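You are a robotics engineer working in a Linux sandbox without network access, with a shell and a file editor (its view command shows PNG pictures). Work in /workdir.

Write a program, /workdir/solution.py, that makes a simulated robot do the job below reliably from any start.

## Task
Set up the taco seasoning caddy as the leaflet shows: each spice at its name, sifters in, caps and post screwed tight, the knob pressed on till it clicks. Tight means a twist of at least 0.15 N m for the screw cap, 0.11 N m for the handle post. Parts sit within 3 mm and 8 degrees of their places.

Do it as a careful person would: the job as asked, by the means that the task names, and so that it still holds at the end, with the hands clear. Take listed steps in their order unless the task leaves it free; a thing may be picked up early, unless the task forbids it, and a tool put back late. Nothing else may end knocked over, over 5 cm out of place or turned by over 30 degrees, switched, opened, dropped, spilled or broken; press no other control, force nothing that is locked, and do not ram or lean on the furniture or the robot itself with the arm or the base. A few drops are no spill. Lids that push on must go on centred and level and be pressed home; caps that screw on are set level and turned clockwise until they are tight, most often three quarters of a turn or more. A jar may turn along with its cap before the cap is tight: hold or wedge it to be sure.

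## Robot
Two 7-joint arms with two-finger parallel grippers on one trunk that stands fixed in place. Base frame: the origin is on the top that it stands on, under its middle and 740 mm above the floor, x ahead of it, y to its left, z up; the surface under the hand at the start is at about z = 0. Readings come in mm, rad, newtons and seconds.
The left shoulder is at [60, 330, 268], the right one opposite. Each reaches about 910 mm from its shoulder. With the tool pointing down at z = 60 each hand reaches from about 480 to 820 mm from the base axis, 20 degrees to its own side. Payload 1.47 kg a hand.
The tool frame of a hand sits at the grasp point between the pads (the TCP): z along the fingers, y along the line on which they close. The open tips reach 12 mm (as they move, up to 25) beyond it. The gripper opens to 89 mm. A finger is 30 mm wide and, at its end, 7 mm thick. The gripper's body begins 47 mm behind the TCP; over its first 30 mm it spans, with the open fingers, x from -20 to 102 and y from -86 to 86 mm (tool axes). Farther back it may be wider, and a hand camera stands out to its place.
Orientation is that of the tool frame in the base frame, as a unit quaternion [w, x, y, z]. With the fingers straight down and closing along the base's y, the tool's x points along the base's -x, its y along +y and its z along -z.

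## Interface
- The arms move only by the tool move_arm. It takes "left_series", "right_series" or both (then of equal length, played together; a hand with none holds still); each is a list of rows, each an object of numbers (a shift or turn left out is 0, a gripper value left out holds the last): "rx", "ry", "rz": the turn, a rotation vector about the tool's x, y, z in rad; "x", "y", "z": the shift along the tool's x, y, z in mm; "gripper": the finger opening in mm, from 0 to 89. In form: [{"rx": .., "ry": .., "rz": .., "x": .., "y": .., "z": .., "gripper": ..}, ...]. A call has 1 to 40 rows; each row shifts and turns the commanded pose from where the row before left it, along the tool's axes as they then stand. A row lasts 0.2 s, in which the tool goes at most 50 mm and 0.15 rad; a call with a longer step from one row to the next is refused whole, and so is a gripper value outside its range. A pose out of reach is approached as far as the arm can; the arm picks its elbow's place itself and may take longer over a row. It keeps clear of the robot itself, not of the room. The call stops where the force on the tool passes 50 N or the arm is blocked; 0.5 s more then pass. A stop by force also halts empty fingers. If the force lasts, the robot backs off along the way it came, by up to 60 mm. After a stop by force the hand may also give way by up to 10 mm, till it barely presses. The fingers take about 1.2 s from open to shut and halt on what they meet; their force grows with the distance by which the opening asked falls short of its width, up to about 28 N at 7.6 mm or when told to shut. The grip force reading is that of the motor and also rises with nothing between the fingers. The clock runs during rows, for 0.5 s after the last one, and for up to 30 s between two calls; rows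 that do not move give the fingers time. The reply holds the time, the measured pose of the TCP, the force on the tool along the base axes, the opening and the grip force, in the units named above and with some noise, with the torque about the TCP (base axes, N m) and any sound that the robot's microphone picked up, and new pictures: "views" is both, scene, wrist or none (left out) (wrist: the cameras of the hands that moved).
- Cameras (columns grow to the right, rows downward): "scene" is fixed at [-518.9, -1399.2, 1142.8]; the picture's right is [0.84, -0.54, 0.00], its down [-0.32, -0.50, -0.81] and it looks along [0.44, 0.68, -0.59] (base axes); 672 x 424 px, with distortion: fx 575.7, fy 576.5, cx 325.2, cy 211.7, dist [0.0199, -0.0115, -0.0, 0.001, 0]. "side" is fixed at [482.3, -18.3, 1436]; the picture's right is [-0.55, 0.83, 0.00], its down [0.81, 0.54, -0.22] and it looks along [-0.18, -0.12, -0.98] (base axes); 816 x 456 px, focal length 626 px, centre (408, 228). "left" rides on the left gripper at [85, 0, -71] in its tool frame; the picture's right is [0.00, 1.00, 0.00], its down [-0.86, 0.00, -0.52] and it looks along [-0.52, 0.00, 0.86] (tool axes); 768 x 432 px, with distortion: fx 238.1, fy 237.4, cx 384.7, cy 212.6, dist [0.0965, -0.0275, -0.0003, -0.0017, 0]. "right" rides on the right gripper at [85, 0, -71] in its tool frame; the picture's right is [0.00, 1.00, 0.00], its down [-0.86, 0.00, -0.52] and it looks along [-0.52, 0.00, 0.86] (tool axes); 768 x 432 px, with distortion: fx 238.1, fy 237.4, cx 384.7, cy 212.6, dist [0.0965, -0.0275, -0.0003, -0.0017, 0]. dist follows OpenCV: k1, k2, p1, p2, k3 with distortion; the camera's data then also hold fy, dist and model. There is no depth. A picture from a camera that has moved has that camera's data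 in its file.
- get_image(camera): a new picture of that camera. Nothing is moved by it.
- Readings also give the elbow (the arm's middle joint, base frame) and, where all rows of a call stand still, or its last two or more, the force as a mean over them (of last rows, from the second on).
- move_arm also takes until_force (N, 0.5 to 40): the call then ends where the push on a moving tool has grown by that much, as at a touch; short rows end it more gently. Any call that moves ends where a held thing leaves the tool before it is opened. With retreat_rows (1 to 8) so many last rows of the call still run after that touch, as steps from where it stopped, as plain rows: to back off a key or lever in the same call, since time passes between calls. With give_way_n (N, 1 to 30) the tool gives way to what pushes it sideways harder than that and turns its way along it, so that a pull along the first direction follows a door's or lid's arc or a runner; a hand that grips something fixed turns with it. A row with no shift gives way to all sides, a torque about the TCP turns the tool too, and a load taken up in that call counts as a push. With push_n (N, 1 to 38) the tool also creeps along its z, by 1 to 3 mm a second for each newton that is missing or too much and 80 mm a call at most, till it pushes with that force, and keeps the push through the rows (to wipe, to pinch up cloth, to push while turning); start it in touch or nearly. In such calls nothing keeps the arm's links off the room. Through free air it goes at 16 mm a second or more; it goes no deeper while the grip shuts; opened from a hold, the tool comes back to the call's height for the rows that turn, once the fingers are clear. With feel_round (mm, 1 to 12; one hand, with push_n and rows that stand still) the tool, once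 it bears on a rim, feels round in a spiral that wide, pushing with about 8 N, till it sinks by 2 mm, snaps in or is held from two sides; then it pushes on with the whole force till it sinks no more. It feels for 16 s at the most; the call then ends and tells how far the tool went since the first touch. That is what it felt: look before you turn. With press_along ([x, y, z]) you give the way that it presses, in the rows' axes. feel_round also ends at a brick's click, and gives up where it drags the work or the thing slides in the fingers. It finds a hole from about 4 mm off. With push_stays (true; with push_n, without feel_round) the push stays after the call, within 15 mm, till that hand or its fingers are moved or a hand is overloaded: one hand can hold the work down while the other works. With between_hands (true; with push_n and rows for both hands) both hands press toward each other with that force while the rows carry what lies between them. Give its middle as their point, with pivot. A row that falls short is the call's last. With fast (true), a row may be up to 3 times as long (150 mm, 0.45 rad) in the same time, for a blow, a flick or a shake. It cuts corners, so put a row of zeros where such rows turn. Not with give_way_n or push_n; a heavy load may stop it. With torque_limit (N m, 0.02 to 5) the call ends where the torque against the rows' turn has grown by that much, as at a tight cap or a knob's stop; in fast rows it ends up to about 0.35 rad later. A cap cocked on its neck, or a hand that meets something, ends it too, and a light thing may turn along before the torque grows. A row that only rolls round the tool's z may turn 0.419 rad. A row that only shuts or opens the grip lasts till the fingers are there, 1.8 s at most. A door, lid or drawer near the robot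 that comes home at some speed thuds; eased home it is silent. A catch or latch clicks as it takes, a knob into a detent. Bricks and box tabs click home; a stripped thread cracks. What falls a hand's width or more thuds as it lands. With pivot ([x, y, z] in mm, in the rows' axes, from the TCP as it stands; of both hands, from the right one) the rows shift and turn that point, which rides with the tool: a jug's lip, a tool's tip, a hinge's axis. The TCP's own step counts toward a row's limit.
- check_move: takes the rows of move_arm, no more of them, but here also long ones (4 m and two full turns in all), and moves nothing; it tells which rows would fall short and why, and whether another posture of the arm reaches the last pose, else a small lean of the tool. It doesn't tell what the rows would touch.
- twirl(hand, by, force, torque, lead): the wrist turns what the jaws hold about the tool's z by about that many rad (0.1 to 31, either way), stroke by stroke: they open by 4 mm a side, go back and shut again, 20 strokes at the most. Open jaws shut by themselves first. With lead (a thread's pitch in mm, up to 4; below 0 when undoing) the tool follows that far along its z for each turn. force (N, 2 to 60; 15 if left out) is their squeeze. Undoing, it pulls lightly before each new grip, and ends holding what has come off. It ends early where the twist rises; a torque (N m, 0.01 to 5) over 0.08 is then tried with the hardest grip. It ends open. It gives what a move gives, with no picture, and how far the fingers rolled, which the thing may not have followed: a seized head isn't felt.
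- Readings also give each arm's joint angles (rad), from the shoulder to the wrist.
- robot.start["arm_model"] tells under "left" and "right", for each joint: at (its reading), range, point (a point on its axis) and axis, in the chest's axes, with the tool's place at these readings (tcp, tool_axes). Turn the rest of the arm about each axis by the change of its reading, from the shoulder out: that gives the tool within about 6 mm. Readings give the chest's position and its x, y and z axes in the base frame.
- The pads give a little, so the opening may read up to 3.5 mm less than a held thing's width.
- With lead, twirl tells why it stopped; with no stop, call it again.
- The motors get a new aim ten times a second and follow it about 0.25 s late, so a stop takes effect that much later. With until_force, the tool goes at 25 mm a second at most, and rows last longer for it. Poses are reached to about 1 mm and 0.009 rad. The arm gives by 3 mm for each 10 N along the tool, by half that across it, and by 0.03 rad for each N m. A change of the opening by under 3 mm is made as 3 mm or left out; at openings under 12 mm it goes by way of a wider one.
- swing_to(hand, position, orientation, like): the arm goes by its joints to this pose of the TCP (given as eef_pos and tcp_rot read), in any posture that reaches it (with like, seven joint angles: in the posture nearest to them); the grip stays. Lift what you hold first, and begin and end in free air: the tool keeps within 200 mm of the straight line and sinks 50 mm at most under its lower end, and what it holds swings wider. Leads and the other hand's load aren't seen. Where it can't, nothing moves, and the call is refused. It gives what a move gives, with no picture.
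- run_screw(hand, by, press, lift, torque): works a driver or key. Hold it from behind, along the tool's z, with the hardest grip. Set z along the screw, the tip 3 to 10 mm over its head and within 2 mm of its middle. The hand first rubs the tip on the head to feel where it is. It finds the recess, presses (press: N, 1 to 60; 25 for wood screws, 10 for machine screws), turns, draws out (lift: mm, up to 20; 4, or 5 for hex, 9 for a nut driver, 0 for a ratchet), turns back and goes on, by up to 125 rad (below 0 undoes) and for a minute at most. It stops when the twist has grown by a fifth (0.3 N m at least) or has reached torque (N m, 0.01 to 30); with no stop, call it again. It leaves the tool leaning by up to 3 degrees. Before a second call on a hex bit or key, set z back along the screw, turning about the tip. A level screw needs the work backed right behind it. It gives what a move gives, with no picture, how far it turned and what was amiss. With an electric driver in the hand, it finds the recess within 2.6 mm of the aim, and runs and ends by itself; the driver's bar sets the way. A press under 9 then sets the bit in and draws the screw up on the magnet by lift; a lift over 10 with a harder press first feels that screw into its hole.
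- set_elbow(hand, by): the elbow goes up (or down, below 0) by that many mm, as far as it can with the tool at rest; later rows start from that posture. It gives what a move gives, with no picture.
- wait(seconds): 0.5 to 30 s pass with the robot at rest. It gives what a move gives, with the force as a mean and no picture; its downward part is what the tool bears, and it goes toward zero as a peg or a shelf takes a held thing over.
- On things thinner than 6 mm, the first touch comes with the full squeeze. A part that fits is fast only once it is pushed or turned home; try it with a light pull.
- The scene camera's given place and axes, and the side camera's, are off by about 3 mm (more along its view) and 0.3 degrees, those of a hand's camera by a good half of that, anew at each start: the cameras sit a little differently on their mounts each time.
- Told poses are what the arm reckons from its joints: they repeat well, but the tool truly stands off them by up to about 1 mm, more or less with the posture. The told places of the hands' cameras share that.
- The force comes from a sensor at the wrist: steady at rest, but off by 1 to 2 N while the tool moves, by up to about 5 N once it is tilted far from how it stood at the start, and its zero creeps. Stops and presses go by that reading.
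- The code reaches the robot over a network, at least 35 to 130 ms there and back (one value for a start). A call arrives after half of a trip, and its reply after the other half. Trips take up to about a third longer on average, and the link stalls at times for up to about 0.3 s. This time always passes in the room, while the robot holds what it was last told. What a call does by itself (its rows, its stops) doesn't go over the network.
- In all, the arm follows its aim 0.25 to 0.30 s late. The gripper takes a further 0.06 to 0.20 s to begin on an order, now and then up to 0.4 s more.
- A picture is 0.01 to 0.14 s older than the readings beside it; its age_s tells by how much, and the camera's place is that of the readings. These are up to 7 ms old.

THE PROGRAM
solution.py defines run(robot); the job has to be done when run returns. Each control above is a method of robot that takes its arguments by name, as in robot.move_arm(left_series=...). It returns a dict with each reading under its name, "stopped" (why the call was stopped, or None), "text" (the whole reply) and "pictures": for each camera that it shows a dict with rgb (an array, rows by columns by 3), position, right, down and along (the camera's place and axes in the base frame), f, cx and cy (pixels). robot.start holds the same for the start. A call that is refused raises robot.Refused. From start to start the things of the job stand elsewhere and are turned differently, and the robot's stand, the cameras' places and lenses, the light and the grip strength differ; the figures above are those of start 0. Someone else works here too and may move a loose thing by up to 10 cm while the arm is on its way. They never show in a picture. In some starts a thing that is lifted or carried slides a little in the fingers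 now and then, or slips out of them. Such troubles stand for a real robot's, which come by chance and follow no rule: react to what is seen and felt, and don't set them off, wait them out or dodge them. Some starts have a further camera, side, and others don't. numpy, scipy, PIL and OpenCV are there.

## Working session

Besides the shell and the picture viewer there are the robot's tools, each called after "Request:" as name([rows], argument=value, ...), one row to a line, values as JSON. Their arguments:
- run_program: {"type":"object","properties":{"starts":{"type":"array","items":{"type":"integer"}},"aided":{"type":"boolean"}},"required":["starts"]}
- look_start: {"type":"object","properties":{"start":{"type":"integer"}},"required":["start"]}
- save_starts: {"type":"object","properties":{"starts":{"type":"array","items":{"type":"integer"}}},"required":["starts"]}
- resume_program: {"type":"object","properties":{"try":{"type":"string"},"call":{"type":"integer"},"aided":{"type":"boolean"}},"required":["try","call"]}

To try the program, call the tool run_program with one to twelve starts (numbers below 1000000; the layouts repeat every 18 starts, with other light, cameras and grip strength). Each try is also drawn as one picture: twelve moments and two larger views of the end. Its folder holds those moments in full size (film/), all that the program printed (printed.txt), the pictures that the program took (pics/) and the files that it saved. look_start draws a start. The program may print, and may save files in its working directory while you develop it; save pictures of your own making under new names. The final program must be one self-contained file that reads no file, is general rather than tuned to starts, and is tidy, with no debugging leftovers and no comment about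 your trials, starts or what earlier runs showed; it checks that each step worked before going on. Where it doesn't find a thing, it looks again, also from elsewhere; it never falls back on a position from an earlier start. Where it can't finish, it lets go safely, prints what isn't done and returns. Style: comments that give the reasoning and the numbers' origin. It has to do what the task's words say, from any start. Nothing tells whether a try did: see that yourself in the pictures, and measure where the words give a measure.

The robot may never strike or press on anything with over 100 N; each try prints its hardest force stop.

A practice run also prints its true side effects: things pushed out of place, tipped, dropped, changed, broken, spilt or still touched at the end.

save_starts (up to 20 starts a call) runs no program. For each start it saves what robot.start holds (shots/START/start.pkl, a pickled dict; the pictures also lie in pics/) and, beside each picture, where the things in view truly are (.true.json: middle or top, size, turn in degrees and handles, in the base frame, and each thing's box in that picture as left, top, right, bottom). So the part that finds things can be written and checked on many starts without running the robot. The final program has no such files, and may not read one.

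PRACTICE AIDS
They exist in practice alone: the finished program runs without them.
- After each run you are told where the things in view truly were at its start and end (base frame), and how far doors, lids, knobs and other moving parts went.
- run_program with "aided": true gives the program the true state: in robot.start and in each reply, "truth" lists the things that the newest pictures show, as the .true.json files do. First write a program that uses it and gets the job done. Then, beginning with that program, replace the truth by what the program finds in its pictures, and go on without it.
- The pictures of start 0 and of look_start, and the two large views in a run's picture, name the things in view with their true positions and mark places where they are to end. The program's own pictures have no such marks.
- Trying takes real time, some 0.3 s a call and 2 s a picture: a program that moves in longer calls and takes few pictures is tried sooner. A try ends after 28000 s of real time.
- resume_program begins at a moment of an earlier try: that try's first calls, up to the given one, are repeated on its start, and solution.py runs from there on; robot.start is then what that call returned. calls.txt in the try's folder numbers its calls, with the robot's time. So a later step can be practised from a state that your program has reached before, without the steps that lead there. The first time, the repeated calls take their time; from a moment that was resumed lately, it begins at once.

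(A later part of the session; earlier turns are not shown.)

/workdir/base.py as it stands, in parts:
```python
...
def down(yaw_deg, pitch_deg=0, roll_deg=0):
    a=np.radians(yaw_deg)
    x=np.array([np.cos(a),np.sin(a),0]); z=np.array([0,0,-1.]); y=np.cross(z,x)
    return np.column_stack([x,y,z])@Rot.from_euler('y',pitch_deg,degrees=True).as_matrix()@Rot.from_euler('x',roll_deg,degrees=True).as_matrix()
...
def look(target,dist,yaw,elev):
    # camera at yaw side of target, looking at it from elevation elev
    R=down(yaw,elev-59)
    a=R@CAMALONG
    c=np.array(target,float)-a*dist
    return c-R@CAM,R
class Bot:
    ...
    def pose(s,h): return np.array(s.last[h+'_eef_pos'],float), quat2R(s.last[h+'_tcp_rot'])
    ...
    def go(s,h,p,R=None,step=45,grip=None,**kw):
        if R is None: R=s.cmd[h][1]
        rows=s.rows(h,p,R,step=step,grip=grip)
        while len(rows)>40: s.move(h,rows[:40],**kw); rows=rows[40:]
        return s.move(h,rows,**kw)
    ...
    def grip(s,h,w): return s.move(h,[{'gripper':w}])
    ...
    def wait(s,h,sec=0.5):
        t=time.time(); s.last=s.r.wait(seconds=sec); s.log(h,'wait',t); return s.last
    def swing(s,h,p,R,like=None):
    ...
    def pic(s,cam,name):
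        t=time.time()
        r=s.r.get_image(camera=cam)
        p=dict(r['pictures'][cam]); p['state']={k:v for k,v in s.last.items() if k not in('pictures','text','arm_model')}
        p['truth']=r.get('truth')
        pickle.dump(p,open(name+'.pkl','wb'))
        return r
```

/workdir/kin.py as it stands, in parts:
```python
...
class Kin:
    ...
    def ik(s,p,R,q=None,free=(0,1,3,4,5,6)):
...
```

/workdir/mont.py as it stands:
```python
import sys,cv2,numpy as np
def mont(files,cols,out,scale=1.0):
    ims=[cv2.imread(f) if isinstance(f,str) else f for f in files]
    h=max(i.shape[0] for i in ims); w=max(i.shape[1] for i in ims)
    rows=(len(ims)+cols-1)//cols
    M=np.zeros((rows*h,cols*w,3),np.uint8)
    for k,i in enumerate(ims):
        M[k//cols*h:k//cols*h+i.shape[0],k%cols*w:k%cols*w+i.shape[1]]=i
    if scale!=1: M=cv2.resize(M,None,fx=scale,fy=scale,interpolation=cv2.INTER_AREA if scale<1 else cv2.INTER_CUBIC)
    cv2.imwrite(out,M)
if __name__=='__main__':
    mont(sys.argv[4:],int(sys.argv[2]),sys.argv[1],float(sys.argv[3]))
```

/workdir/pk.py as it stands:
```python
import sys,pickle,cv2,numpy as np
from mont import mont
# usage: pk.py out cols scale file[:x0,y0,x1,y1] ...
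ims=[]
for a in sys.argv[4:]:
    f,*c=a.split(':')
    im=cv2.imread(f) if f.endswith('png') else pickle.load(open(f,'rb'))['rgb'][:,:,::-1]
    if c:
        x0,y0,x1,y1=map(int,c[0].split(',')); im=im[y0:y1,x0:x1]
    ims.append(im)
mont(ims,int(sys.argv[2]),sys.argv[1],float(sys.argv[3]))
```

```bash
cd /workdir; for s in 6 24 60; do grep -E "RES|TRUTH" runs/012_start$s/log.txt | cut -c1-120; done; for s in 6 24; do grep -A50 "RES knob (0, 2)" runs/012_start$s/log.txt |grep -v "^right_\|^left_\|^chest\|joints" | tail -n +4| cut -c1-290; done; python3 pk.py tmp/m.png 3 0.85 runs/012_start6/k{0,1,2,3,4,5}.pkl
```

```text
RES knob (0, 0) act [ 0.3 -0.1] [ 0.6 -0.1] z 165.7 [-0.1, 0.4, 0.6] stopped in row 8 (left hand): 
RES knob (1, 0) act [0.8 0. ] [ 1.1 -0.3] z 165.9 [0.0, 0.5, 1.0] stopped in row 8 (left hand): 
RES knob (-1, 0) act [-1.1  0.5] [-0.5  0. ] z 165.6 [0.3, 0.4, 0.9] stopped in row 8 (left hand): 
RES knob (2, 0) act [ 1.9 -0.1] [1.9 0.2] z 165.9 [-0.2, 0.3, 0.7] stopped in row 8 (left hand): 
RES knob (-2, 0) act [-2.1  0.1] [-1.6  0.2] z 165.8 [0.3, 0.0, 1.0] stopped in row 8 (left hand): 
RES knob (3, 0) act [3.2 0.2] [3.2 0.2] z 166.0 [0.0, -0.1, 0.8] stopped in row 8 (left hand): 
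RES knob (-3, 0) act [-3.2 -0.2] [-2.8 -0.3] z 176.2 [0.2, 0.2, 1.1] stopped in row 5 (left hand): 
RES knob (4.5, 0) act [ 4.9 -0.3] [ 5.  -0.1] z 176.3 [0.3, 0.1, 0.7] stopped in row 5 (left hand): 
RES knob (0, 2) act [0.1 2. ] [1.2 1.7] z 165.7 [-0.2, -0.2, 1.4] stopped in row 8 (left hand): 
   TRUTH [('handle post', [459.0, 345.0, 76.0], -90.0, 0, [7.0, 144.0])]
RES knob (0, 0) act [ 0.5 -0.1] [ 0.2 -0.3] z 176.1 [-0.3, 0.1, 0.5] stopped in row 5 (left hand): 
RES knob (1, 0) act [ 1.  -0.6] [1.1 0.2] z 176.2 [0.0, 0.0, 0.6] stopped in row 5 (left hand): 
RES knob (-1, 0) act [-1.5 -0.2] [-0.4 -0.1] z 176.3 [-0.1, -0.2, 0.5] stopped in row 5 (left hand): 
RES knob (2, 0) act [ 1.7 -0.1] [2.4 0.1] z 176.1 [0.1, 0.0, 0.6] stopped in row 5 (left hand): 
RES knob (-2, 0) act [-2.  -0.2] [-1.4 -0.4] z 176.3 [0.0, -0.1, 0.3] stopped in row 5 (left hand): 
RES knob (3, 0) act [2.9 0.3] [ 3.2 -0.3] z 176.1 [-0.1, -0.3, 0.6] stopped in row 4 (left hand): 
RES knob (-3, 0) act [-3.4  0.4] [-2.7  0.3] z 176.1 [0.4, 0.0, 0.8] stopped in row 5 (left hand): 
RES knob (4.5, 0) act [4.4 0.1] [ 4.6 -0.4] z 175.9 [-0.1, 0.2, 1.2] stopped in row 5 (left hand): 
RES knob (0, 2) act [0.2 2. ] [0.  2.2] z 175.9 [0.3, 0.0, 0.6] stopped in row 5 (left hand): 
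   TRUTH [('handle post', [465.0, 362.0, 76.0], -93.0, 16, [6.0, 145.0])]
   TRUTH [('chilli shaker', [278.0, 1.0, 88.0], 0.0, 0, [47.0, 129.0])]
   TRUTH [('chilli shaker', [279.0, 1.0, 63.0], 0.0, 0, [22.0, 104.0])]
   TRUTH [('sifter insert', [278.0, 0.0, 115.0], 50.0, 0, [109.0, 122.0])]
RES sifter (0, 0) act [ 0.3 -0. ] [0.  0.5] z 133.7 [-0.1, 0.0, 0.3] stopped in row 5 (right hand):
RES sifter (1, 0) act [0.9 0.2] [1.  0.6] z 133.4 [-0.3, -0.2, 0.1] stopped in row 4 (right hand):
RES sifter (-1, 0) act [-0.9 -0.1] [-0.4 -0.1] z 133.6 [0.5, -0.1, -0.3] stopped in row 4 (right hand):
RES sifter (2, 0) act [ 1.7 -0.2] [1.9 0.5] z 133.6 [0.0, 0.2, 0.1] stopped in row 4 (right hand):
RES sifter (-2, 0) act [-2.   0.2] [-2.2  0.3] z 136.9 [-0.2, -0.1, 0.2] stopped in row 3 (right hand):
RES sifter (3, 0) act [2.7 0.4] [2.6 0.7] z 133.5 [-0.1, 0.3, 0.3] stopped in row 4 (right hand):
RES sifter (-3, 0) act [-3.3  0.1] [-3.   0.9] z 136.9 [0.1, -0.1, 0.4] stopped in row 3 (right hand):
RES sifter (4.5, 0) act [4.5 0.4] [4.9 0.6] z 137.0 [0.3, 0.2, 0.3] stopped in row 4 (right hand):
RES sifter (0, 2) act [-0.6  2.4] [-0.1  2.6] z 137.0 [0.1, -0.1, 0.2] stopped in row 3 (right hand):
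RES sifter (0, -2) act [ 0.2 -1.7] [ 0.2 -1.7] z 133.2 [0.5, 1.2, 0.3] stopped in row 5 (right hand):
RES sifter (0, 3.5) act [-0.4  4.3] [0.1 4.5] z 136.9 [0.1, 0.2, 0.4] stopped in row 3 (right hand):
RES sifter (2, 2) act [1.6 2.6] [2.1 2.4] z 137.0 [0.0, 0.4, 0.0] stopped in row 4 (right hand):
   TRUTH [('chilli shaker', [279.0, 0.0, 63.0], 0.0, 0, [22.0, 104.0]), ('sifter insert', [278.0, 0.0, 107.0], 50.0, 0, 
[2.7s] t=82.9 left n=9 {'until_force': 4} pos=[458.5, 344.8, 174.3] yaw=-100.0 e=[ 0.5 -0.2 14.3] [0.1 0.1 0. ] F=[-0.2, 0.2, 1.9] T=[0.05, 0.01, 0.0] w=35.6 gf=27.9 ["stopped in row 6 (left hand): the force on the tool changed by as much as was asked; the commanded pose now lies on the ro
[2.8s] t=84.5 left n=5 {'push_n': 6} pos=[458.7, 345.0, 165.6] yaw=-100.0 e=[ 0.7  0.  -8.7] [-0.1 -0.1  0. ] F=[-0.6, -0.1, 6.4] T=[-0.08, 0.08, -0.01] w=35.6 gf=27.8 
[3.0s] t=86.2 left n=5 {'push_n': 12} pos=[459.6, 345.0, 165.4] yaw=-100.0 e=[ 0.9  0.  -0.2] [-0.  -0.2  0. ] F=[-1.0, 0.1, 10.6] T=[-0.07, 0.11, -0.01] w=35.6 gf=27.5 
[2.9s] t=87.8 left n=5 {'push_n': 20} pos=[462.0, 344.8, 165.0] yaw=-100.0 e=[ 2.4 -0.2 -0.4] [-0.1 -0.2 -0. ] F=[-1.1, 0.7, 19.7] T=[-0.09, 0.13, -0.01] w=35.6 gf=28.2 
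[3.1s] t=89.4 left n=5 {'push_n': 30} pos=[462.3, 344.8, 158.6] yaw=-100.2 e=[ 0.3  0.  -6.4] [ 0.1  0.1 -0.2] F=[-2.4, 0.9, 24.8] T=[-0.06, 0.3, -0.04] w=36.0 gf=27.9 ['heard: snap']
[3.3s] t=91.1 left n=5 {'push_n': 37} pos=[462.5, 344.9, 146.7] yaw=-100.1 e=[  0.2   0.1 -11.9] [0.1 0.2 0.1] F=[-3.8, 1.5, 27.9] T=[-0.05, 0.4, -0.03] w=35.6 gf=27.8 
t: 91.1
[2.0s] t=92.2 left n=2  pos=[461.3, 345.2, 146.4] yaw=-100.0 e=[-1.2  0.3 -6.3] [-0.1 -0.2  0.2] F=[-0.9, 0.2, 14.4] T=[-0.06, 0.03, 0.0] w=35.6 gf=27.7 
[2.2s] t=93.8 left n=1  pos=[461.2, 345.3, 146.5] yaw=-100.1 e=[-1.3  0.4 -6.2] [-0.1 -0.2 -0. ] F=[0.2, 0.1, 0.2] T=[-0.01, 0.04, 0.0] w=55.6 gf=0.1 
[0.9s] t=95.1 left n=3  pos=[457.2, 345.3, 199.9] yaw=-100.1 e=[ -5.1   0.4 -12.8] [0.  0.2 0. ] F=[0.1, 0.1, 0.4] T=[-0.03, 0.03, 0.0] w=55.6 gf=0.0 
   TRUTH [('handle post', [459.0, 345.0, 76.0], -90.0, 0, [7.0, 144.0])]
[2.8s] t=69.7 left n=9 {'until_force': 4} pos=[458.3, 344.9, 176.0] yaw=-100.0 e=[ 0.3 -0.1 16. ] [ 0.1 -0.1  0. ] F=[-0.2, -0.1, 0.9] T=[0.02, -0.02, 0.0] w=35.9 gf=27.8 ["stopped in row 6 (left hand): the force on the tool changed by as much as was asked; the commanded pose now lies on t
[3.2s] t=71.3 left n=5 {'push_n': 6} pos=[459.1, 345.0, 176.1] yaw=-100.0 e=[1.1 0.  0.1] [-0.1 -0.2  0. ] F=[-0.7, 0.1, 6.3] T=[-0.02, 0.01, 0.0] w=35.9 gf=27.6 
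[3.0s] t=72.9 left n=5 {'push_n': 12} pos=[460.1, 344.7, 176.1] yaw=-100.0 e=[ 1.  -0.3  0. ] [-0.1 -0.2 -0. ] F=[-0.9, 0.0, 11.8] T=[-0.01, 0.06, 0.0] w=35.9 gf=27.8 
[3.2s] t=74.5 left n=5 {'push_n': 20} pos=[461.0, 344.4, 169.1] yaw=-100.0 e=[ 0.9 -0.3 -7. ] [ 0.  -0.4  0. ] F=[-0.1, -0.4, 13.8] T=[0.0, -0.07, 0.0] w=35.9 gf=28.1 
[3.5s] t=76.2 left n=5 {'push_n': 30} pos=[458.1, 344.7, 136.9] yaw=-100.0 e=[ -2.9   0.3 -32.2] [0.1 0.7 0. ] F=[-0.2, 0.3, 0.3] T=[-0.04, -0.02, 0.01] w=35.9 gf=27.9 
[3.0s] t=77.8 left n=5 {'push_n': 37} pos=[457.9, 345.2, 106.6] yaw=-100.0 e=[ -0.2   0.5 -30.3] [0. 0. 0.] F=[0.1, 0.0, -0.5] T=[0.01, 0.01, 0.0] w=35.9 gf=28.1 
t: 77.8
[1.6s] t=78.9 left n=2  pos=[457.7, 344.6, 113.3] yaw=-100.0 e=[-0.2 -0.6  0.7] [0. 0. 0.] F=[0.1, -0.2, -0.1] T=[0.03, 0.01, -0.01] w=35.9 gf=27.4 
[1.9s] t=80.3 left n=1  pos=[457.7, 344.6, 113.3] yaw=-100.0 e=[-0.2 -0.6  0.7] [0. 0. 0.] F=[0.0, -0.2, -0.1] T=[0.04, 0.0, 0.0] w=55.1 gf=0.0 
[1.5s] t=81.5 left n=3  pos=[457.4, 344.9, 173.5] yaw=-100.0 e=[-0.3 -0.3  0.9] [-0.1 -0.1 -0. ] F=[0.2, -0.1, 0.5] T=[0.0, 0.02, 0.0] w=55.1 gf=0.0 
   TRUTH [('handle post', [465.0, 362.0, 76.0], -93.0, 16, [6.0, 145.0])]
```

View /workdir/tmp/m.png

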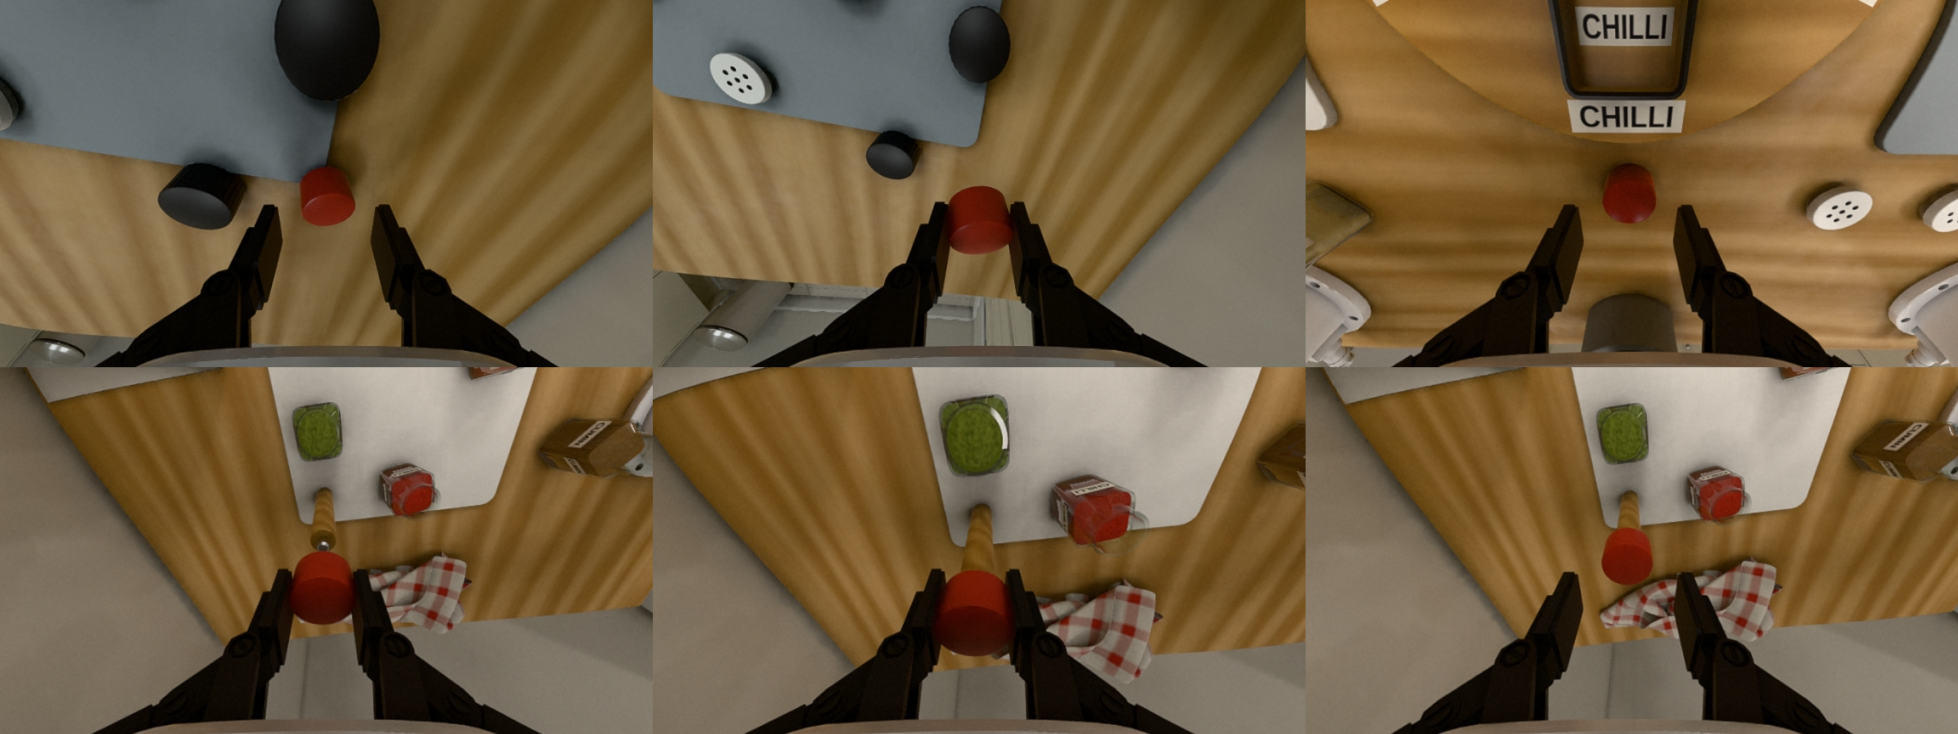

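```bash
cd /workdir; python3 pk.py tmp/m.png 3 1.2 runs/012_start24/k{0,1,2,3,4,5}.pkl:200,60,600,360; grep -h "heard" runs/00*/printed.txt | sed 's/.*\(push_n[^}]*\)}.*\(heard[^]]*\).*/\1 \2/' | cut -c1-200|head; sed -n 5,16p runs/012_start24/log.txt | cut -c1-200
```

```text
[0.8s] t=8.0 right n=1  pos=[490.0, -383.9, 34.2] yaw=99.8 e=[0.  0.1 0.2] [ 0.2 -0.1 -0.2] F=[0.0, -0.2, 0.2] T=[0.02, -0.01, 0.01] w=54.9 gf=0.1 
[2.8s] t=9.4 right n=1  pos=[489.6, -384.2, 34.5] yaw=99.8 e=[-0.4 -0.2  0.5] [ 0.1 -0.1 -0.2] F=[-0.8, -0.8, 1.8] T=[0.04, 0.05, 0.03] w=37.7 gf=28.2 
[2.5s] t=10.7 right n=3  pos=[489.3, -383.6, 130.7] yaw=99.8 e=[-0.7  0.4  0.7] [ 0.2 -0.1 -0.2] F=[0.3, -0.2, 0.3] T=[0.01, 0.06, 0.0] w=37.2 gf=28.0 
[3.4s] t=12.9 right n=7  pos=[343.6, -129.5, 130.2] yaw=99.8 e=[-0.4  0.5  0.2] [ 0.2 -0.1 -0.2] F=[0.3, -0.2, 0.3] T=[0.02, 0.06, -0.01] w=37.2 gf=27.9 
[4.7s] t=15.9 right n=12  pos=[184.7, 0.2, 130.2] yaw=10.1 e=[-0.3  0.2  0.2] [-0.   0.1  0.1] F=[0.2, 0.0, 0.1] T=[0.01, 0.04, 0.0] w=37.2 gf=27.7 
[1.5s] t=16.9 right n=2  pos=[185.1, 0.2, 60.1] yaw=10.0 e=[0.1 0.2 0.1] [ 0.  0. -0.] F=[0.0, -0.2, 0.1] T=[0.03, -0.02, 0.0] w=37.2 gf=28.4 
[3.6s] t=19.2 right n=9 {'until_force': 3} pos=[185.1, 0.3, 34.1] yaw=10.1 e=[0.1 0.3 9.1] [0.  0.  0.1] F=[-0.1, 0.0, 0.2] T=[0.0, -0.01, 0.01] w=36.9 gf=28.2 ["stopped in row 8 (right hand): the for
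[1.5s] t=20.4 right n=1  pos=[185.1, 0.3, 34.0] yaw=10.1 e=[ 0.1  0.3 -0.1] [-0.1 -0.   0.1] F=[-0.2, -0.1, 0.3] T=[0.01, -0.02, 0.01] w=55.1 gf=0.0 
[1.3s] t=22.0 right n=4  pos=[184.8, 0.5, 200.6] yaw=10.1 e=[-0.2  0.5  0.6] [ 0.2 -0.1  0.1] F=[0.3, -0.3, 0.3] T=[0.02, 0.06, 0.0] w=55.1 gf=0.1 
[2.3s] t=25.0 right n=11  pos=[339.7, -450.2, 280.5] yaw=10.1 e=[-0.3 -0.2  0.5] [0.1 0.  0.1] F=[0.2, 0.2, 0.3] T=[-0.03, 0.04, -0.01] w=55.1 gf=0.1 
[4.8s] t=30.5 left swing q=[1.152, -0.283, 0.056, 2.571, 0.019, 0.855, 1.192] pos=[185.1, -0.2, 150.1] yaw=-0.1 e=[ 0.1 -0.2  0.1] [ 0.2  0.  -0.1] F=[0.0, -0.2, 0.1] T=[0.04, 0.01, 0.01] w=88.9 gf=0.
[1.1s] t=31.6 left n=2  pos=[184.9, -0.4, 60.3] yaw=-0.1 e=[-0.1 -0.4  0.3] [ 0.3  0.1 -0.1] F=[0.0, 0.4, 0.1] T=[-0.07, 0.0, 0.0] w=54.9 gf=0.1 
```

View /workdir/tmp/m.png

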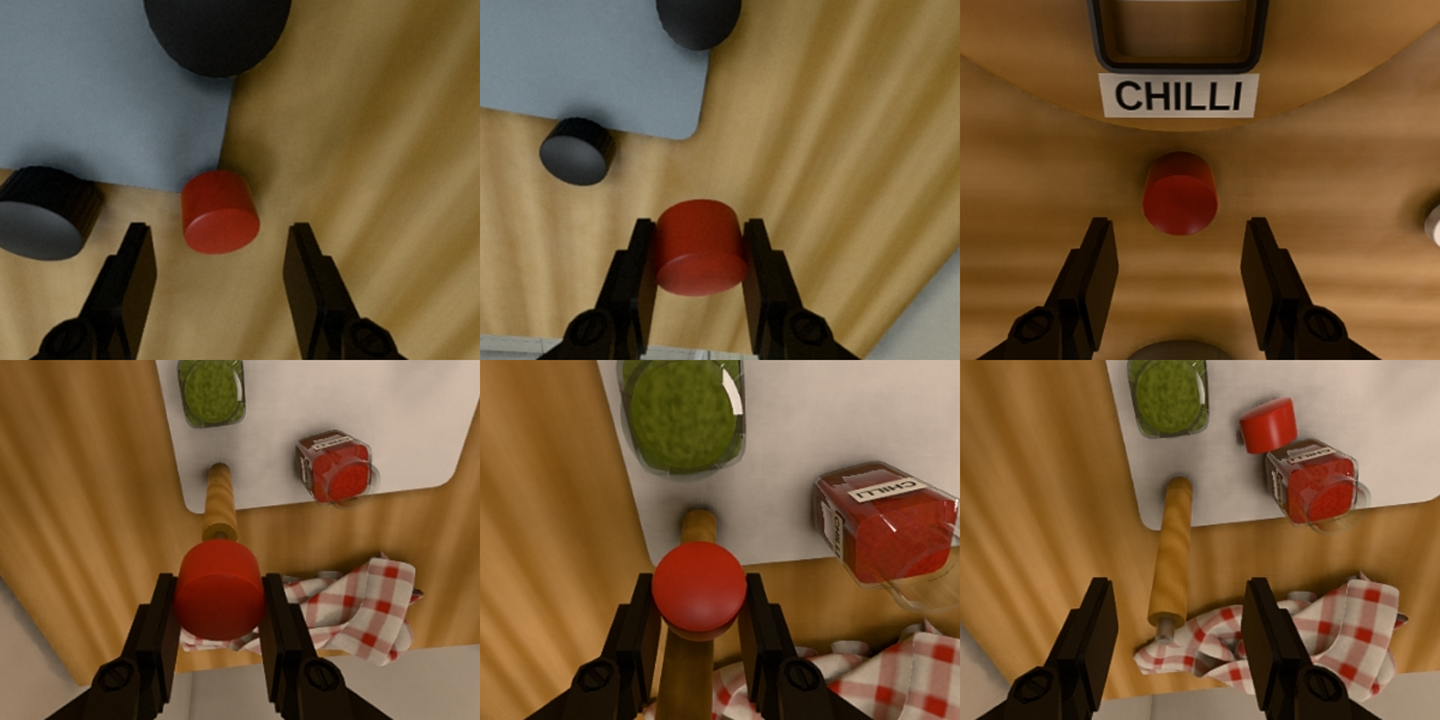

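```bash
cd /workdir
cat > exp.py <<'EOF'
def run(robot):
    sys.stdout=open('log.txt','w')
    start=int(os.getcwd().split('start')[-1])
    b=Bot(robot); K={h:Kin(robot.start,h) for h in('left','right')}
    for h,sg in(('left',1),('right',-1)):
        b.go(h,[340,sg*450,280])
    T={}
    def to(h,p,R):
        p=np.array(p,float); q=K[h].ik(p,R); return b.swing(h,p,R,like=q)
    def shot(h,name):
        return b.pic(h,f'{h}_{name}')['truth']
    def rel(h,tt,name,tag):
        p,R=b.pose(h); c=[t for t in tt if t['name']==name]
        if not c: return print('REL',tag,name,'unseen')
        t=min(c,key=lambda t:np.linalg.norm(np.array(t['centre'])-p))
        print('REL',tag,name,(R.T@(np.array(t['centre'])-p)).round(1),'tilt',t['tilt'],'w',b.last[h+'_gripper_width'],'t',b.last['t'])
    for h,sg in(('left',1),('right',-1)):
        things={}
        for k,y in enumerate((590,440,290,140,-10)):
            p,R=look([340,sg*y,0],310,-90*sg,90)
            to(h,p,R) if k==0 else b.go(h,p,R)
            for t in shot(h,f'A{k}'): things[tuple(t['centre'])]=t
        post=[t for t in robot.start['truth']+list(things.values()) if 'post' in t['name']][0]['centre']
        C=np.array([344 if post[0]>420 else 294,round((post[1]-340)/100)*100 if abs((post[1]-340)%100-50)>20 else post[1]-340.])
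        az=np.degrees(np.arctan2(*(C-K[h].base)[::-1]))
        for k,d in enumerate((-135,-45,45,135)):
            a=np.radians(az+d); p=[*(C+25*np.array([np.cos(a),np.sin(a)])),175]
            to(h,p,down(az+d)); shot(h,f'K{k}')
        things=list(things.values())
        P=np.array([t['centre'][:2] for t in things])
        def ok(t):
            c=np.array(t['centre'][:2]); return t['tilt']<3 and np.linalg.norm(c-K[h].base)>215 and c[0]<C[0]+135
        cand=[t for t in things if ok(t)]
        if h=='left': cand=[t for t in cand if 'shaker' in t['name'] and np.hypot(*(np.array(t['centre'][:2])-post[:2]))>110]*2
        else: cand=[t for t in cand if 'cap' in t['name']][:3]+[t for t in cand if 'sifter' in t['name']][:2]
        for n,t in enumerate(cand[:5]):
            c=np.array(t['centre'],float); az=np.degrees(np.arctan2(*(c[:2]-K[h].base)[::-1]))
            yaws=[t['yaw']+90*k for k in range(-6,7)] if h=='left' else list(range(-360,360,15))
            def clear(y):
                d=down(y)[:2,1]; o=P[np.linalg.norm(P-c[:2],axis=1)>5]
                return min(np.linalg.norm(o-(c[:2]+s*33*d),axis=1).min() for s in(1,-1))
            yaw=max([y for y in yaws if abs(y-az)<125],key=lambda y:min(clear(y),55)+0.01*abs(y-az)); R=down(yaw)
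            if clear(yaw)<42: continue
            zg=t['foot_top_z'][0]+{'s':62,'c':31,'i':32.5}['s' if h=='left' else t['name'][6] if 'cap' in t['name'] else 'i']
            g=np.array([*c[:2],zg]); w=t['size'][0]+14
            b.go(h,[*b.pose(h)[0][:2],200]); to(h,[*(c[:2]-50*R[:2,0]+60*R[:2,1]),190],R); shot(h,f'G{n}_0')
            b.go(h,g+[0,0,70],grip=w); tt=shot(h,f'G{n}_1')
            if not any(u['name']==t['name'] and np.linalg.norm(np.array(u['centre'])-c)<4 for u in tt):
                print('MOVED',t['name'],t['centre'],[u['centre'] for u in tt if u['name']==t['name']]); continue
            b.go(h,g); rel(h,shot(h,f'G{n}_2'),t['name'],'open'); b.grip(h,0); rel(h,shot(h,f'G{n}_3'),t['name'],'shut')
            if b.last[h+'_gripper_width']<10: b.grip(h,w); b.go(h,g+[0,0,100]); print('MISSED'); continue
            hi=230 if h=='left' else 160; dest=np.array([*(C+[0,sg*66]),hi])
            for k,p in enumerate(([*c[:2],hi],dest,[*c[:2],hi],g+[0,0,8])):
                b.go(h,p,step=30)
                if b.last['stopped']:
                    print('DROP',t['name'],k,b.last['stopped'],b.last[h+'_eef_pos'],b.last['t']); b.wait(h,1); print('  ->',[(u['centre'],u['tilt']) for u in shot(h,f'D{n}') if u['name']==t['name']]); break
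                rel(h,shot(h,f'G{n}_{4+k}'),t['name'],f'leg{k}')
            else: b.go(h,g-[0,0,4],step=3,until_force=3)
            b.grip(h,w); b.go(h,[*b.pose(h)[0][:2],200])
        b.go(h,[*b.pose(h)[0][:2],220]); b.grip(h,89); to(h,[300,sg*560,280],down(sg*30))
EOF
cat kin.py base.py exp.py > solution.py
```

```text
(no output)
```

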